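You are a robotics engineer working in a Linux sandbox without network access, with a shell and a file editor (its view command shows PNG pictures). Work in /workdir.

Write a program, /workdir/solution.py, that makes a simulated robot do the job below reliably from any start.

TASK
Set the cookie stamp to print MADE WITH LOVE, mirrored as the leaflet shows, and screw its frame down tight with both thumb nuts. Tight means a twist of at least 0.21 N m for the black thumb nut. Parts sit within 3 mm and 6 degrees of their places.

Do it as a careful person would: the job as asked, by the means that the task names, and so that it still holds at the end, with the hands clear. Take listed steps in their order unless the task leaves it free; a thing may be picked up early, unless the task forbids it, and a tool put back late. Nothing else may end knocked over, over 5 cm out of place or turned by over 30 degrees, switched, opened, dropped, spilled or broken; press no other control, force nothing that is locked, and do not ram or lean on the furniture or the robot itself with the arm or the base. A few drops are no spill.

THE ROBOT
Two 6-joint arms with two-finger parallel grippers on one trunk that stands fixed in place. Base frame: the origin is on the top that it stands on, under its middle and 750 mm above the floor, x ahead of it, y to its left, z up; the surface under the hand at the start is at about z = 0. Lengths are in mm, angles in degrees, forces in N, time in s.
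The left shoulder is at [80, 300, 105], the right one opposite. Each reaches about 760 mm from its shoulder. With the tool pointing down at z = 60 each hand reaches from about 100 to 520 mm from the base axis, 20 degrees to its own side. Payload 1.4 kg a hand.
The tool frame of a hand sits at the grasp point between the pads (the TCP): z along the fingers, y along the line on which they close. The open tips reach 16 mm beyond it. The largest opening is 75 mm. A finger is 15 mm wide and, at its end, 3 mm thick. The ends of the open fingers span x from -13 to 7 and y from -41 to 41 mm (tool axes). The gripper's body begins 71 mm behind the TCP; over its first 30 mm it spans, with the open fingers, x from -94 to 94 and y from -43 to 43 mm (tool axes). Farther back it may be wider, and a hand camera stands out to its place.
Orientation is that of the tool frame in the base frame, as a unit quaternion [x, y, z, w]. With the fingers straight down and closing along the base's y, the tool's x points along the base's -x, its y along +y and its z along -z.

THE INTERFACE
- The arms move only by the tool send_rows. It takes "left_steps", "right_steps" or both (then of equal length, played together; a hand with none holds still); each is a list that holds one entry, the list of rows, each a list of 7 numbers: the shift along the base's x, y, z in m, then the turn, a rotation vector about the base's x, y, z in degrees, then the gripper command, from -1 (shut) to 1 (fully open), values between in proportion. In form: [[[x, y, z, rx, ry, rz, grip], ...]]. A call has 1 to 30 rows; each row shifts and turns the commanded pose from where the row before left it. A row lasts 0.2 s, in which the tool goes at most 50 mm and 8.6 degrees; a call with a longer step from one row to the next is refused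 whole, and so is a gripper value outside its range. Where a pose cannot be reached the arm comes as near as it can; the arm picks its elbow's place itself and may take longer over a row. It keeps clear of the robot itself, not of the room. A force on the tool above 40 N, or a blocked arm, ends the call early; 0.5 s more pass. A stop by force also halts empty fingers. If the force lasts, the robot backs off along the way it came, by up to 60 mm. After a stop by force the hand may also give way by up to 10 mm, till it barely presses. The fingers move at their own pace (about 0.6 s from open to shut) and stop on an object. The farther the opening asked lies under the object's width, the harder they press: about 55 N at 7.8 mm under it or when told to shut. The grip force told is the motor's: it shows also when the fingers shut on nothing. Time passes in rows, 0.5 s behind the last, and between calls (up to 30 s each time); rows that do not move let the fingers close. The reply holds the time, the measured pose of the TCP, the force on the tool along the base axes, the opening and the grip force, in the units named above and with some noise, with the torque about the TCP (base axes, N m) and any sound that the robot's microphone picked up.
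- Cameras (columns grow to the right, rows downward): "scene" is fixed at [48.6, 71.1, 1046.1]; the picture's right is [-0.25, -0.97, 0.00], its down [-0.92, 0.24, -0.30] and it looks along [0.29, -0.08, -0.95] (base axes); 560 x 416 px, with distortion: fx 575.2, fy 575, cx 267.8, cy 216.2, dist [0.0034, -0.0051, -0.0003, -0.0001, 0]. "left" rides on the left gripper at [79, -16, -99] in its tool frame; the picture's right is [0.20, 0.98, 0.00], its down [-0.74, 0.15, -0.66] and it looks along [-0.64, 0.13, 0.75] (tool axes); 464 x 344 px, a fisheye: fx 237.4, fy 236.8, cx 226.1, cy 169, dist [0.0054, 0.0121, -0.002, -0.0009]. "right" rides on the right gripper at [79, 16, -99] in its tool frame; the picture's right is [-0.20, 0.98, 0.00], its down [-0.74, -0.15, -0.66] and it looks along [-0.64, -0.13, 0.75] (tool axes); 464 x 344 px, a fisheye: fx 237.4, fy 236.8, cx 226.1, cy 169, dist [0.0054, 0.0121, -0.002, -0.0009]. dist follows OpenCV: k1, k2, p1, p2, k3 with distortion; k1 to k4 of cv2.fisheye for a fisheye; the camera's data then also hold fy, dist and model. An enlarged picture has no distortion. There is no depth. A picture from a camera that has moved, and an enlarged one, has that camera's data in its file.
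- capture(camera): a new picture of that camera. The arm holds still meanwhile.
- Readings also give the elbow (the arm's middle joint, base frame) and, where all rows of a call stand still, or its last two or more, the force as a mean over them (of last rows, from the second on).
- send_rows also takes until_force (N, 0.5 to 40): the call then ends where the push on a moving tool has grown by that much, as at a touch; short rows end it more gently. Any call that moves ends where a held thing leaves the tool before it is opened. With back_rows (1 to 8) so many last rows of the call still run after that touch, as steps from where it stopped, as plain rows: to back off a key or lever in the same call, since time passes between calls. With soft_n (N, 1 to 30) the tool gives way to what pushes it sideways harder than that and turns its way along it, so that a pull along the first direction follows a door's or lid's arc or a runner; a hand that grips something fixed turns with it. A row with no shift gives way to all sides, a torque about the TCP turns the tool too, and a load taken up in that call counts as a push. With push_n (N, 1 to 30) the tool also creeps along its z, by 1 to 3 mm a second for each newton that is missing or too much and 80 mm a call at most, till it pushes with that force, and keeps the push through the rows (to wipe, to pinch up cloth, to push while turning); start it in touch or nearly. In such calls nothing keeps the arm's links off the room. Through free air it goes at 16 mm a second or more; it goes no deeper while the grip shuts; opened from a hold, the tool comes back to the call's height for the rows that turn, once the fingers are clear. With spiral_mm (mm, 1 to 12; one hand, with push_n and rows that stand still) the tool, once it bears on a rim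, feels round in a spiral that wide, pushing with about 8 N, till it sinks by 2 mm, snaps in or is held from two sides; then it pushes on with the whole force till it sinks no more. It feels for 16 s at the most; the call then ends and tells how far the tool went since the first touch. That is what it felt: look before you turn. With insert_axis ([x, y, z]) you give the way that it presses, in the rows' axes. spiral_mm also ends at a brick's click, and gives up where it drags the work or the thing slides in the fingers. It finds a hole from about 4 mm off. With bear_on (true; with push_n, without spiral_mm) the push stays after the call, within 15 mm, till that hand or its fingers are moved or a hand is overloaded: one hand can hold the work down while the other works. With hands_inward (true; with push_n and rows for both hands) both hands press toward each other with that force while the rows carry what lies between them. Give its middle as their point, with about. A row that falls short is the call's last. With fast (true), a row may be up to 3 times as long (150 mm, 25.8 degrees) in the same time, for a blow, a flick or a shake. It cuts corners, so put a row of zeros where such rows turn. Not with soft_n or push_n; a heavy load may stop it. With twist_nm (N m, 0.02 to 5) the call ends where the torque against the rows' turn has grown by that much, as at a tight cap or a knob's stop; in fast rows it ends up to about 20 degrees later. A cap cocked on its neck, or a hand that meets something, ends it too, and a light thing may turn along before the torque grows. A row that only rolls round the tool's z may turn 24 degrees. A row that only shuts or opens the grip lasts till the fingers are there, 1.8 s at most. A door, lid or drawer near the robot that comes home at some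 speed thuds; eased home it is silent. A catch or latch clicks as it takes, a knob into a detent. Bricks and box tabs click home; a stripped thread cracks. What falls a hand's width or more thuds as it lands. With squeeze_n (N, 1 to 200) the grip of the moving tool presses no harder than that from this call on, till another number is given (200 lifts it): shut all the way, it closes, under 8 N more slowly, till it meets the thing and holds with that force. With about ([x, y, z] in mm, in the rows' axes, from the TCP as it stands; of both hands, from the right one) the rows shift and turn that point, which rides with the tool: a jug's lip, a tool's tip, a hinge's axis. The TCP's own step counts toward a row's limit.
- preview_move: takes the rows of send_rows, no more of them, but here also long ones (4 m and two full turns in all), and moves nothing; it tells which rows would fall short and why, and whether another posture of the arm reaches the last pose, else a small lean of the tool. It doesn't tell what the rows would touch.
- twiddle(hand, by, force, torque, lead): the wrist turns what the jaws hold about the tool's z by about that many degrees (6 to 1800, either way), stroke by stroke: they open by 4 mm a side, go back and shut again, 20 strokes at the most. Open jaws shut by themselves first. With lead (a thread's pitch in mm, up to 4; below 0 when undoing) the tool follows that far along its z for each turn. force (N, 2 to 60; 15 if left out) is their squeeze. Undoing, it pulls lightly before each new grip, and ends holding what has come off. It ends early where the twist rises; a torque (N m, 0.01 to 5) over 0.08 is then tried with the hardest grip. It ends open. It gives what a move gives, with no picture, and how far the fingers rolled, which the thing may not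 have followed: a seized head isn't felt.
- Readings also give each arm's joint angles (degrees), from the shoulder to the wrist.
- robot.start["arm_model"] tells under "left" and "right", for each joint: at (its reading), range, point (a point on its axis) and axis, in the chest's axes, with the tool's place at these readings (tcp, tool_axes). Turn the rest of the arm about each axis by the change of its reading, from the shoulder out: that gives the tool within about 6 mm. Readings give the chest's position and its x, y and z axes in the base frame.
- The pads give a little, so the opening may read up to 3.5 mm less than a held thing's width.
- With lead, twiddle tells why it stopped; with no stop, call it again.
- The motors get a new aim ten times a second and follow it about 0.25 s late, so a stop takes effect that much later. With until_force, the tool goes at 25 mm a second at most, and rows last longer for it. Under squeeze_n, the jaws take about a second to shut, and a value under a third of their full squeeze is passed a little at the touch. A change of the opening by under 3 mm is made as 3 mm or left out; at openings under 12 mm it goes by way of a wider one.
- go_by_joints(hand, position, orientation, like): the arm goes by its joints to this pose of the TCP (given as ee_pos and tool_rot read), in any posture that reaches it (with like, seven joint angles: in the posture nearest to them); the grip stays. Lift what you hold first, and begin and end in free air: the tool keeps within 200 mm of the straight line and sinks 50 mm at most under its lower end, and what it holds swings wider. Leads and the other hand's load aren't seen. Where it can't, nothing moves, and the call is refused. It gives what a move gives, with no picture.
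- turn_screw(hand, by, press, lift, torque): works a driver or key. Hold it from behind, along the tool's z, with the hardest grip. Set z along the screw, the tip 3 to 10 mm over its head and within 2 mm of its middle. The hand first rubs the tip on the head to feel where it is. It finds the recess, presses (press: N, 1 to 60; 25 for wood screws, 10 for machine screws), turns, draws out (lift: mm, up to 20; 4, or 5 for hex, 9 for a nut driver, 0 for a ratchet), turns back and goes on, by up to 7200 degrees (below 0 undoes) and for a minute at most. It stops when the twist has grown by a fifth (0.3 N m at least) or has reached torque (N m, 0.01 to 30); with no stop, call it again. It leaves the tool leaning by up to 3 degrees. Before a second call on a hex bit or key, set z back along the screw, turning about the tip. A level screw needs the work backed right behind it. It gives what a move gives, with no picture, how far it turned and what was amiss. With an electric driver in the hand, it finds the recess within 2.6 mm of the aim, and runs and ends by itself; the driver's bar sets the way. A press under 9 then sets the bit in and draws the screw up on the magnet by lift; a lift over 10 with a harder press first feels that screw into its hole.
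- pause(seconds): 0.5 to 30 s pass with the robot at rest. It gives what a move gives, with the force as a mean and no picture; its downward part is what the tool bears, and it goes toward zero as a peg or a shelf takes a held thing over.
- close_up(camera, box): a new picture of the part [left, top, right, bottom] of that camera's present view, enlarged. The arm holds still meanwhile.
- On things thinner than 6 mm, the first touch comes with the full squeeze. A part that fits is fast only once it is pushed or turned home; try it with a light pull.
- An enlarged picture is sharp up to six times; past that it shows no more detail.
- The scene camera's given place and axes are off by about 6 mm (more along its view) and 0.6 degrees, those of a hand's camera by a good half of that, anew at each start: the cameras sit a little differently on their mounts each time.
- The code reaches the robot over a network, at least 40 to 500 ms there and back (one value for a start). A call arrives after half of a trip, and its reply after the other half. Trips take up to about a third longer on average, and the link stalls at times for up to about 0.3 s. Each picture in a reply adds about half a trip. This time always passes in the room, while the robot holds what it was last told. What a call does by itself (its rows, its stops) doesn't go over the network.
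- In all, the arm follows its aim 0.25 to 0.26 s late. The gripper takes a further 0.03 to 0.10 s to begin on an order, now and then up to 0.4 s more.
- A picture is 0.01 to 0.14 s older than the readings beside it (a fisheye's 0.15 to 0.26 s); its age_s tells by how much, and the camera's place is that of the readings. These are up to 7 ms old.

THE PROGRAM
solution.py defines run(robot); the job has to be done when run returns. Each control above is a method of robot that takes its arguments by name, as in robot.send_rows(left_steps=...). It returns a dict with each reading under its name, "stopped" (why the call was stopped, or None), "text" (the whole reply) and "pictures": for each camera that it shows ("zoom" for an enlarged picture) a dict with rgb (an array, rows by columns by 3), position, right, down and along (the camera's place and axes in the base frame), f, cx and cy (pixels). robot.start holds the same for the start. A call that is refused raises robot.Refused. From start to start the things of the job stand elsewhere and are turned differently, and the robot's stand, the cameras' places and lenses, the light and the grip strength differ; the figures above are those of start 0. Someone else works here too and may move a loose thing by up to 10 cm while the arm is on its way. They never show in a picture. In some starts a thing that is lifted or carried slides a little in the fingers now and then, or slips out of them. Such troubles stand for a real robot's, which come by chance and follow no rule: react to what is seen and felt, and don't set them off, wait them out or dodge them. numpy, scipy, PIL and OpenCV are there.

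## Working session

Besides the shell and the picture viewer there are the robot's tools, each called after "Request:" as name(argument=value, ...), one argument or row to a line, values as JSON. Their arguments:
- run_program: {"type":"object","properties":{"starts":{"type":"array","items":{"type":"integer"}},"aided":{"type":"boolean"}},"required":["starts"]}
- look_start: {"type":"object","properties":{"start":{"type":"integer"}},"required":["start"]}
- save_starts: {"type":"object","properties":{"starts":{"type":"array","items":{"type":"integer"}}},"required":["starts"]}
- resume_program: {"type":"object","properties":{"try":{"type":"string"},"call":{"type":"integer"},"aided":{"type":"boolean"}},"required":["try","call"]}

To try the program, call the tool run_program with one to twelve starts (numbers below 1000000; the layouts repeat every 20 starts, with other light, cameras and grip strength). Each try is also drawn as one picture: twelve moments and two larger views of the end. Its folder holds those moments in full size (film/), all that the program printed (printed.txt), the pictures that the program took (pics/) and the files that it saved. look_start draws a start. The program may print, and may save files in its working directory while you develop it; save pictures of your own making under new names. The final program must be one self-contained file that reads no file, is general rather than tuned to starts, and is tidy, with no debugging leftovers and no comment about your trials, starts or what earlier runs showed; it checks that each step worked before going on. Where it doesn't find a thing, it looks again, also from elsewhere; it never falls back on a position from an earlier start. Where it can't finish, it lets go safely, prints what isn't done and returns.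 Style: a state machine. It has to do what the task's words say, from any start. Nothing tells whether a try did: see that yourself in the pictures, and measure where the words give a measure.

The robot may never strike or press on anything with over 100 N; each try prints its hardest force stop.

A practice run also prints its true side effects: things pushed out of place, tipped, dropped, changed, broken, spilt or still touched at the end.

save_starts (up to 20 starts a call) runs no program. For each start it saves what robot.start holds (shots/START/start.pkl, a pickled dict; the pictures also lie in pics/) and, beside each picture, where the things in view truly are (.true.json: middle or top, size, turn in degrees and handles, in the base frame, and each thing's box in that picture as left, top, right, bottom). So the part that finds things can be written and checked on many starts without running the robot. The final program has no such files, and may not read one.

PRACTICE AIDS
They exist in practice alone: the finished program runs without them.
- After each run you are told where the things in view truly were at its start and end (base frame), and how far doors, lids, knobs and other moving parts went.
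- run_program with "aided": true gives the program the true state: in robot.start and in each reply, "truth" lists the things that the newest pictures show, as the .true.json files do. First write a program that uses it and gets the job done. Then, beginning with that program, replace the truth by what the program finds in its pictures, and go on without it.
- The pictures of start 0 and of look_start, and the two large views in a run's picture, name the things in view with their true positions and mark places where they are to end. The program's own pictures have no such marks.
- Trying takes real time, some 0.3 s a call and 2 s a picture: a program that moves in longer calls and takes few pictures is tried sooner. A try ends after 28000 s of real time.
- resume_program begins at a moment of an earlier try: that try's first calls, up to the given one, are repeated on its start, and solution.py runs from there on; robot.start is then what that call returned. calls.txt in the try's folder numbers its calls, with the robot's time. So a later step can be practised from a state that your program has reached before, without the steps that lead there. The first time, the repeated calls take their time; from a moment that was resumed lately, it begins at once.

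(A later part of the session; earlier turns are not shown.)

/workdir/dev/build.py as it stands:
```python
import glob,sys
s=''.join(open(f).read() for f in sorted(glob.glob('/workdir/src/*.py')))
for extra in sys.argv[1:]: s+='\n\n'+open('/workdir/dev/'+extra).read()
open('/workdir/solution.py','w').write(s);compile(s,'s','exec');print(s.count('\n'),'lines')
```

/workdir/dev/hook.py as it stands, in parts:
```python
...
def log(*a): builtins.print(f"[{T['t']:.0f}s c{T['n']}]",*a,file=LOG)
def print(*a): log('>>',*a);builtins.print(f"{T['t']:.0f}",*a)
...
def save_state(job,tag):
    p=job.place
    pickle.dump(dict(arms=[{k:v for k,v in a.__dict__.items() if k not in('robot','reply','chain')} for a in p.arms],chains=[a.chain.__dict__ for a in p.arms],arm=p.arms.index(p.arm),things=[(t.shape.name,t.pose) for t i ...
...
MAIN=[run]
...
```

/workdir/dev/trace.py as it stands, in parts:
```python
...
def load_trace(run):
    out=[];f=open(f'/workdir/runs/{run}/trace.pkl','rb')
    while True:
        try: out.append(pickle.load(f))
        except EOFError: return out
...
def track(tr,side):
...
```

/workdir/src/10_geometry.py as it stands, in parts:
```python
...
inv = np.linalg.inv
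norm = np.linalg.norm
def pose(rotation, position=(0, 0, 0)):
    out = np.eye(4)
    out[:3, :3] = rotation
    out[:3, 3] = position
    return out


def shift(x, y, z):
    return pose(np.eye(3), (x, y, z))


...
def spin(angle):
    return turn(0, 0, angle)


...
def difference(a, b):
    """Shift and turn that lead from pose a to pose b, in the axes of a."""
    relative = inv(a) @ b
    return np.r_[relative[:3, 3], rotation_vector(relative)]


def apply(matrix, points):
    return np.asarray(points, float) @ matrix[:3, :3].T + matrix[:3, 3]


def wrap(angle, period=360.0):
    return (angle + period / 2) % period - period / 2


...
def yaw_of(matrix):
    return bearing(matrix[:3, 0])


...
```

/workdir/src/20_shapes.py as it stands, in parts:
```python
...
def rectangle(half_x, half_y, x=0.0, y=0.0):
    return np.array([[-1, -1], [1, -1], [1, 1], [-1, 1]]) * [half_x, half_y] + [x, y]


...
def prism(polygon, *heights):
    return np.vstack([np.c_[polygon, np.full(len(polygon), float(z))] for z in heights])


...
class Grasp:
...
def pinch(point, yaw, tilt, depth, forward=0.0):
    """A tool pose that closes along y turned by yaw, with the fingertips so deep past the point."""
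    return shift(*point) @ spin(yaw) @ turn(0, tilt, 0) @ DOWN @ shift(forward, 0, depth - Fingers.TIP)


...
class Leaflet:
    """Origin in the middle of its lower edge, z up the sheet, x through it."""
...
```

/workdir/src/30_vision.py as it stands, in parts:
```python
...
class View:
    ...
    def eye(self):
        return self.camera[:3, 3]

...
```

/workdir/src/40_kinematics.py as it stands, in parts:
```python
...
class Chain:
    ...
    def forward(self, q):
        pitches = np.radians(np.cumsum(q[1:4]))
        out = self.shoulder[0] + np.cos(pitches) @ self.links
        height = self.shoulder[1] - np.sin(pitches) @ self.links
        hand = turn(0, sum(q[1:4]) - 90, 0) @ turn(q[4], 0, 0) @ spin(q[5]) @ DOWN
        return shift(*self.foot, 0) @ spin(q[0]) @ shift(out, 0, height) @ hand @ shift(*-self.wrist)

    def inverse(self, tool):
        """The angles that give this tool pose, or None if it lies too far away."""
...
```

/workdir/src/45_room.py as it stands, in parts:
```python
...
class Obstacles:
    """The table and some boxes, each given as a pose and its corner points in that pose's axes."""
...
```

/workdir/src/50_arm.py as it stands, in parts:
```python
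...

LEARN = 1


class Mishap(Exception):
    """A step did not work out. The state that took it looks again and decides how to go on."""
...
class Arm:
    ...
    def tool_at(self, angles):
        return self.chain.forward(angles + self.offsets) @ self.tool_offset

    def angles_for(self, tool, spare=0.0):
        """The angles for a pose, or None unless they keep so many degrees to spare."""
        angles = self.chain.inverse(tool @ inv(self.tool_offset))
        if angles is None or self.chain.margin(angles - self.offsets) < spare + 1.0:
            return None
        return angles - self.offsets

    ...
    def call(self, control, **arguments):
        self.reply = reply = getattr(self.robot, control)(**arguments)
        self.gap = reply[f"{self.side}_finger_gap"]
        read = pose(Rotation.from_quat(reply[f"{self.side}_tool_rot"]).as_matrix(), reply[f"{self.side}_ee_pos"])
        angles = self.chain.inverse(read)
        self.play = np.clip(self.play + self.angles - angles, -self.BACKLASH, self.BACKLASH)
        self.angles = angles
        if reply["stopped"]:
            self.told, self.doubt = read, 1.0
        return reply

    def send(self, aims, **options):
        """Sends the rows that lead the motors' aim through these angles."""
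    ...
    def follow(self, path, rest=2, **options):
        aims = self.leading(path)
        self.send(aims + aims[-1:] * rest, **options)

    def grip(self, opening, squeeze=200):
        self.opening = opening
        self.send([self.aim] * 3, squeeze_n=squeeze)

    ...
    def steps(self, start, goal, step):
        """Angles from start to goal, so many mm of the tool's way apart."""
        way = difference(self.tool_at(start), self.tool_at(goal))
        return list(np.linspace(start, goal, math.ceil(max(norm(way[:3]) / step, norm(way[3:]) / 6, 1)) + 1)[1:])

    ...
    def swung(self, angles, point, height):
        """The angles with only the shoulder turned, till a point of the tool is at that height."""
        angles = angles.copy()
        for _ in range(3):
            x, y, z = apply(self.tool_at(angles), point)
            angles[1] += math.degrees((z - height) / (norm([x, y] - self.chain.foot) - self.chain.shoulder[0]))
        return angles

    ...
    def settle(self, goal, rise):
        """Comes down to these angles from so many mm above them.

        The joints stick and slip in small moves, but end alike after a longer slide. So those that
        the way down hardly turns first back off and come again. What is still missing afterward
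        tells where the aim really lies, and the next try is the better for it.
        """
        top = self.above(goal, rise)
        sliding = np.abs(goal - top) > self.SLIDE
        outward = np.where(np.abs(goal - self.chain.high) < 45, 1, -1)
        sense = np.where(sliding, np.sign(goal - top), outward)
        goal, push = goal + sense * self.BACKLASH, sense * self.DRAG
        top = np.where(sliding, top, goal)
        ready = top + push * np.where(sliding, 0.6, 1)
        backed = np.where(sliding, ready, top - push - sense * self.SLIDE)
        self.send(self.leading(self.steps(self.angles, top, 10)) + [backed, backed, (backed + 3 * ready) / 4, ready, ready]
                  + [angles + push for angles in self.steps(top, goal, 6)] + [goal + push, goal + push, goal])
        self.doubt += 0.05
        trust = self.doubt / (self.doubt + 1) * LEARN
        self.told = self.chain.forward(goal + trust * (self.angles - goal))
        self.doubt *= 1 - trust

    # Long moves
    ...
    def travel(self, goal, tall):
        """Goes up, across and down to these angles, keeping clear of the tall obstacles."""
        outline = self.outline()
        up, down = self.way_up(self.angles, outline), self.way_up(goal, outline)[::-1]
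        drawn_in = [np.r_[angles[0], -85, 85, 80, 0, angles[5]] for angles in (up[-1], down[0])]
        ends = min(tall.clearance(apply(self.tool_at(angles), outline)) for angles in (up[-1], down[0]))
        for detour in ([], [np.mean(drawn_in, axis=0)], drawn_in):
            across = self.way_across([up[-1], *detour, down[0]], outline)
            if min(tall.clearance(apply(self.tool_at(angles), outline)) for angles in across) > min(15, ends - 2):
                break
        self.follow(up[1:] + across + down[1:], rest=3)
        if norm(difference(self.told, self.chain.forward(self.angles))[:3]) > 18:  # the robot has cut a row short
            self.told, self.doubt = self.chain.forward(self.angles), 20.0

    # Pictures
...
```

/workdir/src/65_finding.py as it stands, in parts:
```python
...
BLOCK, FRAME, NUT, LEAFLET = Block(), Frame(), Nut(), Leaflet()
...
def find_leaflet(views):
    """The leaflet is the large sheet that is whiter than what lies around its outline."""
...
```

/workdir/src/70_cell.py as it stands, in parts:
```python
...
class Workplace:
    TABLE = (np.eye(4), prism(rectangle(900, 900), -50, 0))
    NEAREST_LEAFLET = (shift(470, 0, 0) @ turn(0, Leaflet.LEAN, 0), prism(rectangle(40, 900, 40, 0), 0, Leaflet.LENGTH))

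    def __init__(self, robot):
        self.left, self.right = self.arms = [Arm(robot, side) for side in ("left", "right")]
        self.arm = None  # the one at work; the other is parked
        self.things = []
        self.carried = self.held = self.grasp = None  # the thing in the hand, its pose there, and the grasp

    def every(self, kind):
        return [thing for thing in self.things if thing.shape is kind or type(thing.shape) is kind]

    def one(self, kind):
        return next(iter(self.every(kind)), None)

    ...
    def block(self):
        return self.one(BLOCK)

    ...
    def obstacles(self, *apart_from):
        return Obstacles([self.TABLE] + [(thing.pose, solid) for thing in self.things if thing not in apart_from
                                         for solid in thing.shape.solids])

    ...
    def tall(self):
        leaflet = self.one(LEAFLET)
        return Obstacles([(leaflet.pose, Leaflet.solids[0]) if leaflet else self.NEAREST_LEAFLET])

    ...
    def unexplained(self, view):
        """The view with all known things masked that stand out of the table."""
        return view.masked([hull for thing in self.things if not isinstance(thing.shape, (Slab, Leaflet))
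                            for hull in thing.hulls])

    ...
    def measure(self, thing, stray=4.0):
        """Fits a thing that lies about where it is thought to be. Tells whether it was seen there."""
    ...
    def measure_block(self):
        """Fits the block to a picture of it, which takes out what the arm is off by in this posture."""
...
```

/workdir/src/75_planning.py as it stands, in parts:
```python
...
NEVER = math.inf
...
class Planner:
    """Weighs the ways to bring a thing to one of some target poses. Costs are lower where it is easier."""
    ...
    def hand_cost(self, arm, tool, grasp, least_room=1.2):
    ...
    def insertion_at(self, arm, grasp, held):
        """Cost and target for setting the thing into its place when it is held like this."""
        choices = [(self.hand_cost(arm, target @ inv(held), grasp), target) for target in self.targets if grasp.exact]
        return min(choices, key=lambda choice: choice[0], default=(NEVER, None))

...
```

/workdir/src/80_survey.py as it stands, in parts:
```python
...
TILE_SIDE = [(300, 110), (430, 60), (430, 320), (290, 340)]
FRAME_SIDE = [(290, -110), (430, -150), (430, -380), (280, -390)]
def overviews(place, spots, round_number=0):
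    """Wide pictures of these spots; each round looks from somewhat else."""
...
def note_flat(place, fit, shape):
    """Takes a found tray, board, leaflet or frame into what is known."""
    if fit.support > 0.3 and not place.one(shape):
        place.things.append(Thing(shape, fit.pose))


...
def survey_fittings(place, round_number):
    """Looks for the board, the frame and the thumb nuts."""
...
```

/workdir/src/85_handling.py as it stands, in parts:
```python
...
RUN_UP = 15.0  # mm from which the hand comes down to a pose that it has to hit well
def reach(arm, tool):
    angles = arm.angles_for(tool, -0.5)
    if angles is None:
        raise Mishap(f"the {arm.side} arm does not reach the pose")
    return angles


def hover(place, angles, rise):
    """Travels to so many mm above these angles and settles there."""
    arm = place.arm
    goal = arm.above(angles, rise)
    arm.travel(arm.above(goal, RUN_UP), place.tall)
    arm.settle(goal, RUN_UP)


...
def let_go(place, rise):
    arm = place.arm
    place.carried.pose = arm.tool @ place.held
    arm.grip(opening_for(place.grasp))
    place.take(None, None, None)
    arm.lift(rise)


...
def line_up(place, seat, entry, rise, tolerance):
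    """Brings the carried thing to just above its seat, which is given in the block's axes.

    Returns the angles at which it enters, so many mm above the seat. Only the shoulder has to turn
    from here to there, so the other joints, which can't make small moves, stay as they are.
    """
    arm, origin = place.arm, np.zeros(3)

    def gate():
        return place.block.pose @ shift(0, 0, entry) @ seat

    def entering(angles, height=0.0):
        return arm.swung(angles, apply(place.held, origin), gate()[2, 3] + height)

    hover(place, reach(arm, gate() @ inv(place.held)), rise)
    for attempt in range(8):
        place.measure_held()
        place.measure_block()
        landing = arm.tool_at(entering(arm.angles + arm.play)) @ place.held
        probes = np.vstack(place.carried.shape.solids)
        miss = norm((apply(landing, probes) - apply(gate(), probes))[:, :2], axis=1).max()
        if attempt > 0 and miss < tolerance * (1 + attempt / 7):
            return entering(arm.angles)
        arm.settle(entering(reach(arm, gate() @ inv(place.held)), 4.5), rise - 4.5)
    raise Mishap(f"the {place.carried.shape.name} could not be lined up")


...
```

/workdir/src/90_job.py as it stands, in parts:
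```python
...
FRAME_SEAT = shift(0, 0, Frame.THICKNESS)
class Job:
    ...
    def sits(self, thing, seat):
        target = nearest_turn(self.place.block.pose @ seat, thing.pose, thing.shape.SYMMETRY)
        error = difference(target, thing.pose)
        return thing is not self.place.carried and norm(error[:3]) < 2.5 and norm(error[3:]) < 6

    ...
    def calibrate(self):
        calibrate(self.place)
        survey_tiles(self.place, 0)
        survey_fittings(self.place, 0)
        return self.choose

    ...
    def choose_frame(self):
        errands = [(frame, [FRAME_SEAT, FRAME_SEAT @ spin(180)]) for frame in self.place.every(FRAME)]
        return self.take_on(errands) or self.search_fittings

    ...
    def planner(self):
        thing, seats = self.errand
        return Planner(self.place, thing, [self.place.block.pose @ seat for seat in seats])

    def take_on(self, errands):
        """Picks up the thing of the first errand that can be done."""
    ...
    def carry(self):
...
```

```bash
cd /workdir
cat > dev/t_cut.py <<'EOF'
from trace import *
for run in ['014_start0','014_start2','013_start1']:
    tr=load_trace(run)
    ch,o=track(tr,'right')
    for d in o:
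        if d['extra'] and 'reach' in d['extra'][0]:
            import re
            n=int(re.search(r'row (\d+)',d['extra'][0]).group(1));C=d['path'][n-1]
            print(run,d['i'],d['extra'][0][50:260]);print('   ',C[:3,3].round(),C[:3,2].round(2),C[:3,0].round(2),ch.inverse(C).round(),'end err',(d['C']-d['R'])[:3,3].round());break
EOF
cd dev && python t_cut.py
```

```text
014_start0 16 arm can: row 11 (row 11: the arm would meet the robot's body; short by 9.0 mm and 2.0 degrees)
    [ 210. -187.  134.] [ 0.59  0.44 -0.68] [-0.54 -0.4  -0.74] [  37. -146.  128.   61.   -1.   -1.] end err [-12. -10. -10.]
014_start2 66 arm can: row 25 (row 25: the arm would meet the robot's body; short by 2.0 mm and 5.0 degrees)
    [ 229. -272.   94.] [ 0.36 -0.02 -0.93] [-0.89 -0.29 -0.34] [  17. -123.  121.   71.   -7.    1.] end err [13.  9.  4.]
013_start1 12 arm can: row 15 (row 15: the arm would meet the robot's body; short by 4.0 mm and 5.0 degrees)
    [ 196. -179.  143.] [ 0.56  0.5  -0.65] [-0.53 -0.39 -0.75] [  39. -149.  128.   62.    2.   -2.] end err [-4. -5. 13.]
```

```bash
cd /workdir && python - <<'EOF'
p='src/70_cell.py';s=open(p).read()
s=s.replace('''        self.things = []
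''','''        self.things = []
        self.body = [(shift(*arm.chain.foot, 0), prism(rectangle(45, 45), 0, 190)) for arm in self.arms] + [self.TRUNK]
''',1)
s=s.replace('''    NEAREST_LEAFLET =''','''    TRUNK = (np.eye(4), prism(rectangle(45, 45), 0, 900))
    NEAREST_LEAFLET =''')
s=s.replace('''        return Obstacles([self.TABLE] + [(thing.pose, solid) for thing in self.things if thing not in apart_from
                                         for solid in thing.shape.solids])''','''        return Obstacles([self.TABLE, *self.body] + [(thing.pose, solid) for thing in self.things
                                                     if thing not in apart_from for solid in thing.shape.solids])''')
s=s.replace("return Obstacles([(leaflet.pose, Leaflet.solids[0]) if leaflet else self.NEAREST_LEAFLET])","return Obstacles([(leaflet.pose, Leaflet.solids[0]) if leaflet else self.NEAREST_LEAFLET, *self.body])")
open(p,'w').write(s)
p='src/50_arm.py';s=open(p).read()
s=s.replace("LEARN = 1\n\n\n","")
s=s.replace('''        self.doubt += 0.05
        trust = self.doubt / (self.doubt + 1) * LEARN
        self.told = self.chain.forward(goal + trust * (self.angles - goal))
        self.doubt *= 1 - trust
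''','''        trust = self.doubt / (self.doubt + 1)
        self.told, self.doubt = self.chain.forward(goal + trust * (self.angles - goal)), trust + 0.5
''')
s=s.replace('''        if norm(difference(self.told, self.chain.forward(self.angles))[:3]) > 18:  # the robot has cut a row short
            self.told, self.doubt = self.chain.forward(self.angles), 20.0
''','''        self.doubt += 2
''')
s=s.replace('''        if reply["stopped"]:
            self.told, self.doubt = read, 1.0
''','''        if reply["stopped"] or "out of reach" in reply["text"]:
            self.told, self.doubt = read, self.doubt + (1 if reply["stopped"] else 30)
''')
open(p,'w').write(s)
p='src/85_handling.py';s=open(p).read()
s=s.replace("arm.settle(entering(reach(arm, gate() @ inv(place.held)), 4.5), rise - 4.5)","arm.settle(entering(reach(arm, gate() @ inv(place.held)), 7), RUN_UP)")
open(p,'w').write(s)
EOF
cat > dev/x5.py <<'EOF'
def txt(r): return [l for l in r['text'].split('\n') if not l.startswith(('left_','right_','time','chest')) and 'joints allow' not in l]
def x5(robot):
    job=Job(robot);p=job.place
    calibrate(p)
    views=overviews(p,TILE_SIDE[:2]+FRAME_SIDE[1:2]);note_flat(p,find_leaflet([p.unexplained(v) for v in views]),LEAFLET)
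    survey_fittings(p,0)
    for k in range(3):
        if p.one(FRAME) and job.sits(p.one(FRAME),FRAME_SEAT): break
        try: job.carry() if p.carried else job.choose_frame()()
        except Mishap as e: log('MISHAP',e)
    save_state(job,T['n']);log('STATE',T['n'])
    seats=[shift(x,0,17)@spin(a) for x in(-92,92) for a in range(0,360,30)]
    job.take_on([(n,seats) for n in p.every(NUT)])
    arm=p.arm;pl=job.planner();nut=p.carried
    cost,target=pl.insertion_at(arm,p.grasp,p.held);seat=inv(p.block.pose)@target
    where=lambda P:difference(p.block.pose@seat,P)
    FT=lambda:(arm.reply[arm.side+'_wrist_force'],arm.reply[arm.side+'_ft_torque'])
    for k in range(4):
        e=line_up(p,seat,14,16,0.8)
        deep=arm.swung(e,p.held[:3,3],(p.block.pose@seat)[2,3]+5)
        arm.follow(arm.steps(arm.angles,deep,2))
        log('down',where(arm.tool@p.held),*FT())
        if where(arm.tool@p.held)[2]>10:
            N=arm.tool_at(deep)@p.held
            arm.follow([reach(arm,N@spin(a)@inv(p.held)) for a in (-4,-8,-12,-8,-4,0)])
            log('twisted',where(arm.tool@p.held),*FT())
        if where(arm.tool@p.held)[2]<10: break
    arm.send([arm.angles]);let_go(p,24)
    p.measure_block();log('NUT',p.measure(nut,2),where(nut.pose))
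    save_state(job,T['n']);log('STATE',T['n'])
    # stroke range
    obst=Planner(p,nut,[]);g=Grasp(None,30,True)
    axis=lambda:shift(*nut.pose[:3,3])
    tool=lambda psi,tilt:axis()@spin(psi)@pinch((0,0,-4),0,tilt,4.5)
    best=[]
    for tilt in (0,-10,10):
        run=[]
        for psi in range(360,-361,-10):
            if obst.hand_cost(arm,tool(psi,tilt),g,3)<NEVER and (not run or abs(arm.angles_for(tool(psi,tilt))[5]-arm.angles_for(tool(run[-1],tilt))[5])<30): run.append(psi)
            else: run=[]
            if len(run)>len(best)+(2 if tilt else 0): best,bt=list(run),tilt
    log('RANGE',best[0],best[-1],bt)
    top=best[0];span=min(180,(best[0]-best[-1])//60*60)
    top-=(best[0]-best[-1]-span)/2
    arm.opening=40
    start=lambda:top+wrap(yaw_of(nut.pose)-top+20,60)-20
    hover(p,reach(arm,tool(start(),bt)),22);p.measure(nut,3);arm.settle(reach(arm,tool(start(),bt)),22)
    total=0
    for k in range(40):
        ok=p.measure(nut,2);p.measure_block();ok=p.measure(nut,2)
        err=difference(tool(start(),bt),arm.tool)
        log('STROKE',k,total,ok,where(nut.pose),'err',err,'block',p.block.pose[:2,3],yaw_of(p.block.pose).__round__(1))
        held=inv(arm.tool)@axis();held[1,3]=0
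        arm.grip(0,8);g0=arm.gap
        N=shift(*apply(arm.tool,held[:3,3]));held=inv(arm.tool)@N
        turn_by=start()-(top-span)
        path=[reach(arm,shift(0,0,-2)@N@spin(-a)@inv(held)) for a in np.linspace(0,turn_by,int(turn_by/7.5)+2)[1:]]
        y0=yaw_of(arm.tool)
        try: arm.follow(path,rest=1,twist_nm=0.15);stopped=False
        except Mishap as e: stopped=True
        did=(y0-yaw_of(arm.tool))%360;total+=round(did)
        log('   turned',round(did),'of',round(turn_by),'gap',g0,arm.gap,*FT(),'drift',apply(arm.tool,held[:3,3])-N[:3,3],txt(arm.reply))
        if stopped and where(nut.pose)[2]<2.5: break
        nut.pose=nut.pose@spin(-did)
        arm.send([arm.angles]);arm.grip(40)
        psi=y0-did-180;psi=top-span+wrap(psi-(top-span))
        arm.follow([reach(arm,tool(a,bt)) for a in np.linspace(psi,start(),int(abs(start()-psi)/7.5)+2)[1:]],rest=1)
    save_state(job,T['n']);log('STATE tight',T['n'])
    arm.grip(0,200);N=shift(*apply(arm.tool,held[:3,3]));held=inv(arm.tool)@N;y0=yaw_of(arm.tool);b0=yaw_of(p.block.pose)
    for a in range(1,26):
        try: arm.follow([reach(arm,N@spin(-a)@inv(held))],rest=3)
        except Mishap as e: log(e);break
        try: p.measure_block()
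        except Mishap: pass
        log('   TIGHTEN',a,'turned %.1f block %.1f lag6 %.2f'%(wrap(y0-yaw_of(arm.tool)),wrap(b0-yaw_of(p.block.pose)),(arm.aim-arm.angles)[5]),arm.gap,*FT(),txt(arm.reply))
MAIN[0]=x5
EOF
python dev/build.py hook.py x5.py
```

```text
1927 lines
```

Request:
run_program(
  starts=[0,2,3],
)

```text
start 0: the program ran to its end; ended at 535 s after 282 calls; force stops 0; side effects: st nut0 is still touched; picture: runs/015_start0/film.png
truly, at the start (base frame, mm): cookie stamp block middle [303.0, -115.0, 22.0], turned -80.0 degrees; letter m tile middle [292.0, 234.0, 16.0], turned 45.0 degrees; letter a tile middle [402.0, 35.0, 12.0], turned -114.0 degrees; letter d tile middle [380.0, 302.0, 16.0], turned 39.0 degrees; letter e tile middle [243.0, 278.0, 12.0], turned -104.0 degrees; letter m tile middle [356.0, 181.0, 16.0], turned 70.0 degrees; letter i tile middle [471.0, 60.0, 8.0], turned -96.0 degrees; letter t tile middle [280.0, 291.0, 16.0], turned -119.0 degrees; letter h tile middle [243.0, 154.0, 12.0], turned 169.0 degrees; letter l tile middle [410.0, 165.0, 16.0], turned -123.0 degrees; letter o tile middle [271.0, 190.0, 16.0], turned 89.0 degrees; letter v tile middle [339.0, 137.0, 16.0], turned 129.0 degrees; letter e tile middle [447.0, 263.0, 12.0], turned -88.0 degrees; fluted stamp frame middle [382.0, -365.0, 21.0], turned -90.0 degrees; black thumb nut middle [273.0, -378.0, 18.0], turned 142.0 degrees; black thumb nut middle [265.0, -436.0, 18.0], turned -105.0 degrees
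truly, at the end (base frame, mm): cookie stamp block middle [302.0, -114.0, 22.0], turned -81.0 degrees; letter m tile middle [292.0, 234.0, 16.0], turned 45.0 degrees; letter a tile middle [402.0, 35.0, 12.0], turned -114.0 degrees; letter d tile middle [380.0, 302.0, 16.0], turned 39.0 degrees; letter e tile middle [243.0, 278.0, 12.0], turned -104.0 degrees; letter m tile middle [356.0, 181.0, 16.0], turned 70.0 degrees; letter i tile middle [471.0, 60.0, 8.0], turned -96.0 degrees; letter t tile middle [280.0, 291.0, 16.0], turned -119.0 degrees; letter h tile middle [243.0, 154.0, 12.0], turned 169.0 degrees; letter l tile middle [410.0, 165.0, 16.0], turned -123.0 degrees; letter o tile middle [271.0, 190.0, 16.0], turned 89.0 degrees; letter v tile middle [339.0, 137.0, 16.0], turned 129.0 degrees; letter e tile middle [447.0, 263.0, 12.0], turned -88.0 degrees; fluted stamp frame middle [301.0, -113.0, 39.0], turned -81.0 degrees; black thumb nut middle [317.0, -205.0, 39.0], turned -11.0 degrees; stamp parts board middle [345.0, -365.0, 5.0], turned -90.0 degrees
193 The frame is in its place.

start 2: the program ran to its end; ended at 544 s after 280 calls; force stops 0; side effects: st nut0 is still touched; picture: runs/015_start2/film.png
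truly, at the start (base frame, mm): cookie stamp block middle [265.0, 29.0, 22.0], turned 6.0 degrees; letter m tile middle [243.0, 249.0, 12.0], turned -16.0 degrees; letter a tile middle [279.0, 297.0, 16.0], turned -24.0 degrees; letter d tile middle [297.0, 376.0, 16.0], turned 146.0 degrees; letter e tile middle [351.0, 132.0, 12.0], turned 143.0 degrees; letter m tile middle [371.0, 435.0, 12.0], turned 107.0 degrees; letter i tile middle [405.0, 134.0, 12.0], turned -63.0 degrees; letter t tile middle [448.0, 233.0, 12.0], turned 49.0 degrees; letter h tile middle [446.0, 175.0, 12.0], turned -70.0 degrees; letter l tile middle [351.0, 228.0, 16.0], turned -76.0 degrees; letter o tile middle [302.0, 236.0, 16.0], turned 26.0 degrees; letter v tile middle [283.0, 127.0, 12.0], turned -88.0 degrees; letter e tile middle [265.0, 435.0, 12.0], turned 131.0 degrees; fluted stamp frame middle [376.0, -269.0, 21.0], turned -94.0 degrees; black thumb nut middle [244.0, -275.0, 18.0], turned -118.0 degrees; black thumb nut middle [280.0, -175.0, 18.0], turned 34.0 degrees
truly, at the end (base frame, mm): cookie stamp block middle [263.0, 31.0, 22.0], turned 5.0 degrees; letter m tile middle [243.0, 249.0, 12.0], turned -16.0 degrees; letter a tile middle [279.0, 297.0, 16.0], turned -24.0 degrees; letter d tile middle [297.0, 376.0, 16.0], turned 146.0 degrees; letter e tile middle [351.0, 132.0, 12.0], turned 143.0 degrees; letter m tile middle [371.0, 435.0, 12.0], turned 107.0 degrees; letter i tile middle [405.0, 134.0, 12.0], turned -63.0 degrees; letter t tile middle [448.0, 233.0, 12.0], turned 49.0 degrees; letter h tile middle [446.0, 175.0, 12.0], turned -70.0 degrees; letter l tile middle [351.0, 228.0, 16.0], turned -76.0 degrees; letter o tile middle [302.0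, 236.0, 16.0], turned 26.0 degrees; letter v tile middle [283.0, 127.0, 12.0], turned -88.0 degrees; letter e tile middle [265.0, 435.0, 12.0], turned 131.0 degrees; fluted stamp frame middle [263.0, 31.0, 39.0], turned 4.0 degrees; black thumb nut middle [171.0, 24.0, 39.0], turned -109.0 degrees; black thumb nut middle [280.0, -175.0, 18.0], turned 34.0 degrees
207 The frame is in its place.

start 3: the program ran to its end; ended at 692 s after 283 calls; force stops 0; side effects: st nut0 is still touched; picture: runs/015_start3/film.png
truly, at the start (base frame, mm): cookie stamp block middle [256.0, -96.0, 22.0], turned -177.0 degrees; letter m tile middle [445.0, 222.0, 16.0], turned 44.0 degrees; letter a tile middle [442.0, 186.0, 16.0], turned 11.0 degrees; letter d tile middle [330.0, 148.0, 16.0], turned 54.0 degrees; letter e tile middle [258.0, 166.0, 16.0], turned -133.0 degrees; letter m tile middle [420.0, 136.0, 16.0], turned -26.0 degrees; letter i tile middle [265.0, 326.0, 12.0], turned 140.0 degrees; letter t tile middle [318.0, 209.0, 16.0], turned -40.0 degrees; letter h tile middle [426.0, 271.0, 16.0], turned 84.0 degrees; letter l tile middle [249.0, 271.0, 16.0], turned 160.0 degrees; letter o tile middle [360.0, 197.0, 16.0], turned 165.0 degrees; letter v tile middle [242.0, 39.0, 12.0], turned 84.0 degrees; letter e tile middle [247.0, 181.0, 16.0], turned 49.0 degrees; fluted stamp frame middle [379.0, -353.0, 21.0], turned -87.0 degrees; black thumb nut middle [301.0, -424.0, 18.0], turned 92.0 degrees; black thumb nut middle [272.0, -264.0, 18.0], turned -179.0 degrees
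truly, at the end (base frame, mm): cookie stamp block middle [255.0, -88.0, 22.0], turned 180.0 degrees; letter m tile middle [445.0, 222.0, 16.0], turned 44.0 degrees; letter a tile middle [442.0, 186.0, 16.0], turned 11.0 degrees; letter d tile middle [330.0, 148.0, 16.0], turned 54.0 degrees; letter e tile middle [258.0, 166.0, 16.0], turned -133.0 degrees; letter m tile middle [420.0, 136.0, 16.0], turned -26.0 degrees; letter i tile middle [265.0, 326.0, 12.0], turned 140.0 degrees; letter t tile middle [318.0, 209.0, 16.0], turned -40.0 degrees; letter h tile middle [426.0, 271.0, 16.0], turned 84.0 degrees; letter l tile middle [249.0, 271.0, 16.0], turned 160.0 degrees; letter o tile middle [360.0, 197.0, 16.0], turned 165.0 degrees; letter v tile middle [242.0, 39.0, 12.0], turned 84.0 degrees; letter e tile middle [247.0, 181.0, 16.0], turned 49.0 degrees; fluted stamp frame middle [254.0, -88.0, 39.0], turned 0.0 degrees; black thumb nut middle [347.0, -89.0, 39.0], turned 41.0 degrees; yellow t-shirt middle [414.0, 472.0, 32.0], its own corners (two of the hem, then the upper outer ends) [[410.0, 551.0, 1.0], [418.0, 479.0, 1.0], [316.0, 423.0, 1.0], [491.0, 527.0, 1.0]], the middle of its top edge [392.0, 388.0, 5.0], 20% lying open
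257 The frame is in its place.
```

```bash
cd /workdir; grep -E 'down|twisted|NUT|RANGE|STROKE|turned|lined' runs/015_start3/log.txt | cut -c1-200 | sed 's/^\[\([0-9]*\)s[^]]*\] */\1 /' | awk 'NR<14 || (NR>14 && NR%6<2) || /TIGHTEN/' | head -64
```

```text
246 lined up [ 0.  -0.5 -0.  -0.5 -0.4  0. ]
306 lined up [ 0.4  0.8 -0.1  0.3 -0.1  0. ]
311 down [ 0.7  0.6  7.2 -0.3 -1.   0. ] [-1.3, -0.7, 0.7] [0.0, -0.03, 0.02]
316 NUT True [ 0.4  0.7  6.3 -1.2  0.7  0.4]
316 RANGE 150 -80 0
333 STROKE 0 0 True [-0.9 -0.8  6.8  3.2 -1.   0.2] err [ 1.6  0.7  0.9 -0.1 -0.1  0.2] block [261.8 -97.5] -175.5
347 turned 178 of 180 gap 23.9 23.9 [1.7, 1.5, 1.8] [0.11, -0.09, 0.05] drift [ 1.4  0.3 -1.5] []
357 STROKE 1 178 True [  -1.    -1.     6.     1.8    4.7 -179.2] err [ 2.2 -0.5  0.7 -0.1  0.  -0.7] block [260.8 -95.4] -176.2
369 turned 179 of 179 gap 23.9 23.9 [2.4, 0.6, 0.4] [0.07, -0.08, 0.05] drift [ 2.5 -1.3 -1.4] []
378 STROKE 2 357 True [-0.8 -0.8  5.9  3.2 -1.1  2.4] err [ 0.2  1.   1.  -0.1  0.   1.2] block [260.5 -95.3] -176.3
394 turned 180 of 181 gap 23.9 23.9 [2.8, 0.3, 1.2] [0.08, -0.07, 0.06] drift [ 2.5 -1.  -1.8] []
404 STROKE 3 537 True [  -1.    -0.9    5.2    1.9    4.6 -179.3] err [-0.2  0.6  0.4 -0.  -0.  -0.5] block [260.9 -96.1] -176.3
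418 turned 178 of 179 gap 23.9 23.9 [3.7, 0.4, 0.8] [0.13, -0.12, 0.06] drift [ 2.3 -0.7 -1.6] []
474 STROKE 6 1075 True [-1.  -1.   3.5  2.9 -0.9  1.4] err [ 2.1  1.  -0.  -0.5  0.   0.7] block [260.9 -94.8] -176.4
488 turned 180 of 180 gap 23.9 23.9 [2.9, 1.1, 1.3] [0.03, -0.17, 0.07] drift [ 2.4 -0.8 -1.5] []
545 STROKE 9 1614 True [ -1.2  -1.1   1.6  -1.1  -4.3 179.7] err [ 1.1  1.8  0.4 -0.1  0.1 -0.6] block [260.3 -94.7] -176.2
560 turned 178 of 179 gap 23.9 23.9 [1.8, 0.8, 0.1] [0.09, -0.17, 0.09] drift [ 2.6 -1.2 -1.7] []
616 STROKE 12 2150 True [-1.2 -1.2  0.3  2.4 -0.8  3.2] err [ 1.5  0.1  0.5 -0.1  0.   2.1] block [260.4 -95. ] -175.9
623 turned 8 of 182 gap 24.1 24.1 [2.1, 3.3, 2.4] [-0.08, -0.08, -0.25] drift [-0.1  0.5 -0.3] ['stopped in row 4 (right hand): the torque grew by the amount asked; the commanded pose is no
626 TIGHTEN 1 turned -0.8 block -1.2 lag6 -2.48 23.6 [-0.9, -1.1, 1.7] [0.47, -0.21, -0.13] []
629 TIGHTEN 2 turned -1.1 block -1.5 lag6 -3.75 23.6 [-0.8, -1.6, 1.2] [0.41, -0.29, -0.05] []
632 TIGHTEN 3 turned -1.1 block -1.5 lag6 -4.53 23.6 [-1.6, -1.6, 1.2] [0.36, -0.14, 0.08] []
635 TIGHTEN 4 turned -1.0 block -1.6 lag6 -5.43 23.6 [-1.9, -2.5, 0.4] [0.39, -0.21, 0.16] []
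637 TIGHTEN 5 turned -0.4 block -1.7 lag6 -5.78 23.6 [-0.7, -2.4, -0.3] [0.19, 0.02, 0.25] []
640 TIGHTEN 6 turned 0.4 block -1.4 lag6 -6.10 23.6 [-2.1, -2.1, 0.7] [0.03, 0.07, 0.21] []
643 TIGHTEN 7 turned 1.3 block -1.6 lag6 -6.11 23.6 [-3.4, -4.6, 1.0] [0.24, -0.13, 0.3] []
645 TIGHTEN 8 turned 2.0 block -1.5 lag6 -6.41 23.4 [-2.7, -2.9, -0.4] [0.1, 0.0, 0.31] []
648 TIGHTEN 9 turned 3.1 block -1.5 lag6 -6.24 23.4 [-3.0, -5.3, -0.2] [0.27, -0.15, 0.31] []
651 TIGHTEN 10 turned 3.7 block -1.3 lag6 -6.63 23.4 [-1.9, -1.1, -0.3] [-0.05, 0.1, 0.26] []
654 TIGHTEN 11 turned 4.6 block -1.4 lag6 -6.72 23.4 [-3.2, -4.1, -0.4] [0.02, 0.05, 0.34] []
656 TIGHTEN 12 turned 6.0 block -1.2 lag6 -6.27 23.4 [-5.1, -4.6, -0.5] [0.23, -0.34, 0.3] []
659 TIGHTEN 13 turned 6.6 block -1.1 lag6 -6.67 23.4 [-2.0, -3.4, 0.4] [0.05, 0.07, 0.38] []
662 TIGHTEN 14 turned 7.3 block -1.1 lag6 -7.00 23.4 [-1.8, -4.2, -0.8] [0.01, 0.04, 0.32] []
664 TIGHTEN 15 turned 9.4 block 0.5 lag6 -5.76 23.4 [-4.6, -3.9, 0.7] [0.13, -0.3, 0.27] []
667 TIGHTEN 16 turned 9.9 block 0.6 lag6 -6.29 23.4 [-1.4, -1.8, 0.8] [-0.02, 0.1, 0.27] []
670 TIGHTEN 17 turned 10.2 block 0.5 lag6 -6.86 23.4 [-2.4, -2.4, -0.4] [-0.04, 0.0, 0.37] []
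672 TIGHTEN 18 turned 11.0 block 0.6 lag6 -7.19 23.4 [-3.2, -1.9, -0.2] [0.04, -0.05, 0.41] []
675 TIGHTEN 19 turned 12.3 block 0.6 lag6 -6.82 23.4 [-3.9, -4.7, -0.1] [0.24, 0.0, 0.42] []
678 TIGHTEN 20 turned 13.0 block 0.6 lag6 -7.08 23.4 [-1.8, -1.7, -0.9] [-0.02, 0.04, 0.4] []
680 TIGHTEN 21 turned 15.1 block 2.2 lag6 -5.95 23.4 [-4.1, -3.9, -0.4] [0.12, -0.31, 0.32] []
683 TIGHTEN 22 turned 15.5 block 2.2 lag6 -6.45 23.4 [-3.1, -1.3, -0.6] [-0.08, -0.07, 0.36] []
686 TIGHTEN 23 turned 17.0 block 3.2 lag6 -5.92 23.4 [-5.1, -4.0, -0.3] [0.19, -0.48, 0.38] []
689 TIGHTEN 24 turned 17.4 block 3.2 lag6 -6.46 23.4 [-4.7, -3.3, 0.3] [0.0, -0.12, 0.37] []
691 TIGHTEN 25 turned 18.2 block 3.5 lag6 -6.63 23.4 [-4.4, -2.8, 0.1] [0.01, -0.17, 0.41] []
```

```bash
cd /workdir && for s in 0 2; do echo == $s; grep -E 'down|twisted|NUT|RANGE|STROKE|turned|lined' runs/015_start$s/log.txt | cut -c1-165 | sed 's/^\[\([0-9]*\)s[^]]*\] */\1 /' > /tmp/l; head -7 /tmp/l; grep -B3 'TIGHTEN 1 ' /tmp/l; grep TIGHTEN /tmp/l | awk 'NR%2==0'; done; python - <<'EOF'
import sys;sys.path.insert(0,'/workdir/dev')
from trace import *
tr=load_trace('015_start3')
for i,(n,k,r) in enumerate(tr):
    if i>105 and i<122: print(i,n,len(k.get('right_steps',[[]])[0]),{a:b for a,b in k.items() if 'steps' not in a and a!='box'},r.get('time'))
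EOF
```

```text
== 0
185 lined up [-0.6 -0.4 -0.  -0.2 -0.4 -0.1]
225 lined up [ 0.   0.1 -0.1 -0.3  0.4 -0.1]
228 down [ 0.1  0.5  5.6  1.3  1.3 -0. ] [-2.6, -0.7, 0.6] [0.14, -0.35, -0.08]
232 NUT True [-0.5 -0.7  5.9  0.8 -0.3  0.1]
232 RANGE 140 -100 0
244 STROKE 0 0 True [ 0.7 -0.1  6.4 -0.3  1.7  0.1] err [ 0.6  1.3  1.7 -0.2  0.1  0.3] block [ 313.7 -116.4] -79.9
255 turned 139 of 140 gap 24.1 24.1 [2.1, 0.0, 1.9] [0.01, -0.03, 0.08] drift [ 0.4  0.  -1. ] []
477 turned 179 of 180 gap 24.1 24.1 [2.4, -0.8, 1.8] [0.06, -0.1, 0.06] drift [ 2.6 -3.6 -1. ] []
485 STROKE 12 2110 True [ 1.7  0.7 -1.3 -0.3 -0.  40.4] err [-0.  -0.6 -0.1 -0.  -0.2  0.9] block [ 313.6 -114.9] -80.2
492 turned 42 of 180 gap 24.1 24.1 [-0.9, 1.0, 1.1] [0.03, -0.02, -0.11] drift [ 1.2  1.  -0.2] ['stopped in row 8 (right hand): the torque grew by the am
495 TIGHTEN 1 turned -0.0 block -0.6 lag6 -1.69 23.8 [-3.3, -1.1, 0.9] [-0.03, 0.09, 0.06] []
496 TIGHTEN 2 turned 0.2 block -0.4 lag6 -2.44 23.6 [-4.3, -1.0, 0.1] [-0.16, -0.06, 0.13] []
500 TIGHTEN 4 turned 0.7 block -0.3 lag6 -3.66 23.6 [-1.7, -1.4, 1.0] [0.33, 0.29, 0.22] []
503 TIGHTEN 6 turned 2.4 block -0.4 lag6 -3.99 23.6 [-3.3, -2.1, 0.4] [0.33, 0.2, 0.22] []
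506 TIGHTEN 8 turned 4.5 block -0.3 lag6 -3.96 23.6 [-3.3, -1.9, -0.2] [0.16, 0.16, 0.26] []
510 TIGHTEN 10 turned 6.2 block -0.3 lag6 -4.14 23.6 [-4.0, -1.7, 0.1] [0.05, 0.06, 0.31] []
513 TIGHTEN 12 turned 8.1 block -0.2 lag6 -4.30 23.6 [-2.7, -1.4, 0.9] [0.14, 0.12, 0.35] []
516 TIGHTEN 14 turned 10.0 block -0.2 lag6 -4.34 23.6 [-3.6, -2.3, 0.4] [0.23, 0.17, 0.36] []
520 TIGHTEN 16 turned 11.9 block -0.2 lag6 -4.52 23.6 [-2.3, -0.3, 0.0] [0.0, 0.27, 0.39] []
523 TIGHTEN 18 turned 13.8 block -0.3 lag6 -4.59 23.6 [-3.4, -3.0, 0.3] [0.45, 0.19, 0.4] []
526 TIGHTEN 20 turned 15.6 block 0.0 lag6 -4.78 23.6 [-1.4, -1.5, 0.8] [0.55, 0.22, 0.41] []
530 TIGHTEN 22 turned 17.5 block 0.3 lag6 -4.73 23.6 [-1.7, -0.6, -0.2] [0.09, 0.21, 0.41] []
533 TIGHTEN 24 turned 19.2 block 0.5 lag6 -5.08 23.6 [-2.5, -2.9, 0.6] [0.35, 0.29, 0.49] []
== 2
197 lined up [ 0.3 -0.1 -0.   0.1  0.  -0.1]
243 lined up [-0.6 -0.  -0.   0.1 -0.1 -0.1]
247 down [-0.1  0.4  6.6  0.8 -1.1 -0.1] [-0.2, 0.0, 1.9] [-0.15, 0.17, 0.03]
251 NUT True [-1.3 -0.7  6.1  1.3 -1.1 -0.5]
251 RANGE 190 -40 0
262 STROKE 0 0 True [ 0.6 -0.8  6.2  0.7  0.5 -0.9] err [ 1.7 -0.4 -1.6  0.2  0.   0.2] block [265.1  31.7] -173.3
272 turned 170 of 171 gap 24.1 24.1 [1.9, 1.9, 1.7] [0.08, 0.01, 0.08] drift [-0.   0.3 -1. ] []
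483 turned 179 of 180 gap 24.1 24.1 [2.1, 3.3, 0.9] [0.09, 0.03, 0.07] drift [ 1.8 -0.4 -1.7] []
491 STROKE 12 2146 True [ 1.  -0.7  0.1  0.5  0.4  9.7] err [ 1.6  0.4  0.2 -0.   0.1  1.6] block [262.9  31.1] -173.4
496 turned 17 of 181 gap 24.1 24.6 [0.1, 2.1, 1.3] [0.04, -0.08, 0.05] drift [-0.3  0.4 -0.6] ['stopped in row 5 (right hand): the torque grew by the amou
499 TIGHTEN 1 turned -0.0 block -0.2 lag6 -1.73 23.5 [-0.5, -3.0, -0.1] [-0.06, -0.07, 0.05] []
501 TIGHTEN 2 turned -0.0 block -0.2 lag6 -2.69 23.5 [-0.6, -3.4, 0.6] [0.2, -0.02, 0.1] []
505 TIGHTEN 4 turned 1.4 block 0.1 lag6 -3.04 23.5 [0.4, -3.5, -0.1] [-0.05, 0.27, 0.19] []
508 TIGHTEN 6 turned 2.3 block 0.2 lag6 -4.12 23.5 [0.1, -3.6, -0.5] [-0.05, 0.1, 0.28] []
512 TIGHTEN 8 turned 4.7 block 0.3 lag6 -3.61 23.5 [-1.5, -5.0, 0.9] [0.06, -0.21, 0.3] []
516 TIGHTEN 10 turned 6.4 block 0.4 lag6 -3.89 23.5 [-0.5, -4.8, -0.4] [0.16, -0.2, 0.32] []
519 TIGHTEN 12 turned 7.8 block 0.5 lag6 -4.38 23.5 [-0.8, -3.4, -0.1] [-0.19, 0.18, 0.33] []
523 TIGHTEN 14 turned 9.6 block 0.5 lag6 -4.60 23.5 [-0.2, -3.5, 0.8] [-0.16, -0.11, 0.41] []
527 TIGHTEN 16 turned 11.5 block 1.0 lag6 -4.63 23.5 [-0.7, -3.4, -0.2] [-0.08, -0.16, 0.43] []
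530 TIGHTEN 18 turned 13.5 block 1.0 lag6 -4.59 23.5 [-1.4, -3.3, 0.2] [0.03, -0.3, 0.51] []
534 TIGHTEN 20 turned 15.3 block 1.1 lag6 -4.74 23.5 [-1.6, -3.9, -0.4] [0.05, -0.23, 0.44] []
538 TIGHTEN 22 turned 17.0 block 1.2 lag6 -4.89 23.5 [-1.6, -3.7, -0.3] [0.02, -0.25, 0.49] []
542 TIGHTEN 24 turned 18.7 block 1.3 lag6 -5.10 23.5 [-0.9, -3.3, -0.1] [-0.02, -0.21, 0.53] []
106 send_rows 3 {'squeeze_n': 30} 278.1
107 send_rows 8 {} 280.6
108 close_up 0 {'camera': 'right'} None
109 send_rows 23 {} 286.9
110 send_rows 13 {} 290.5
111 close_up 0 {'camera': 'right'} None
112 close_up 0 {'camera': 'right'} None
113 send_rows 13 {} 295.5
114 close_up 0 {'camera': 'right'} None
115 close_up 0 {'camera': 'right'} None
116 send_rows 14 {} 300.8
117 close_up 0 {'camera': 'right'} None
118 close_up 0 {'camera': 'right'} None
119 send_rows 14 {} 306.0
120 close_up 0 {'camera': 'right'} None
121 close_up 0 {'camera': 'right'} None
```

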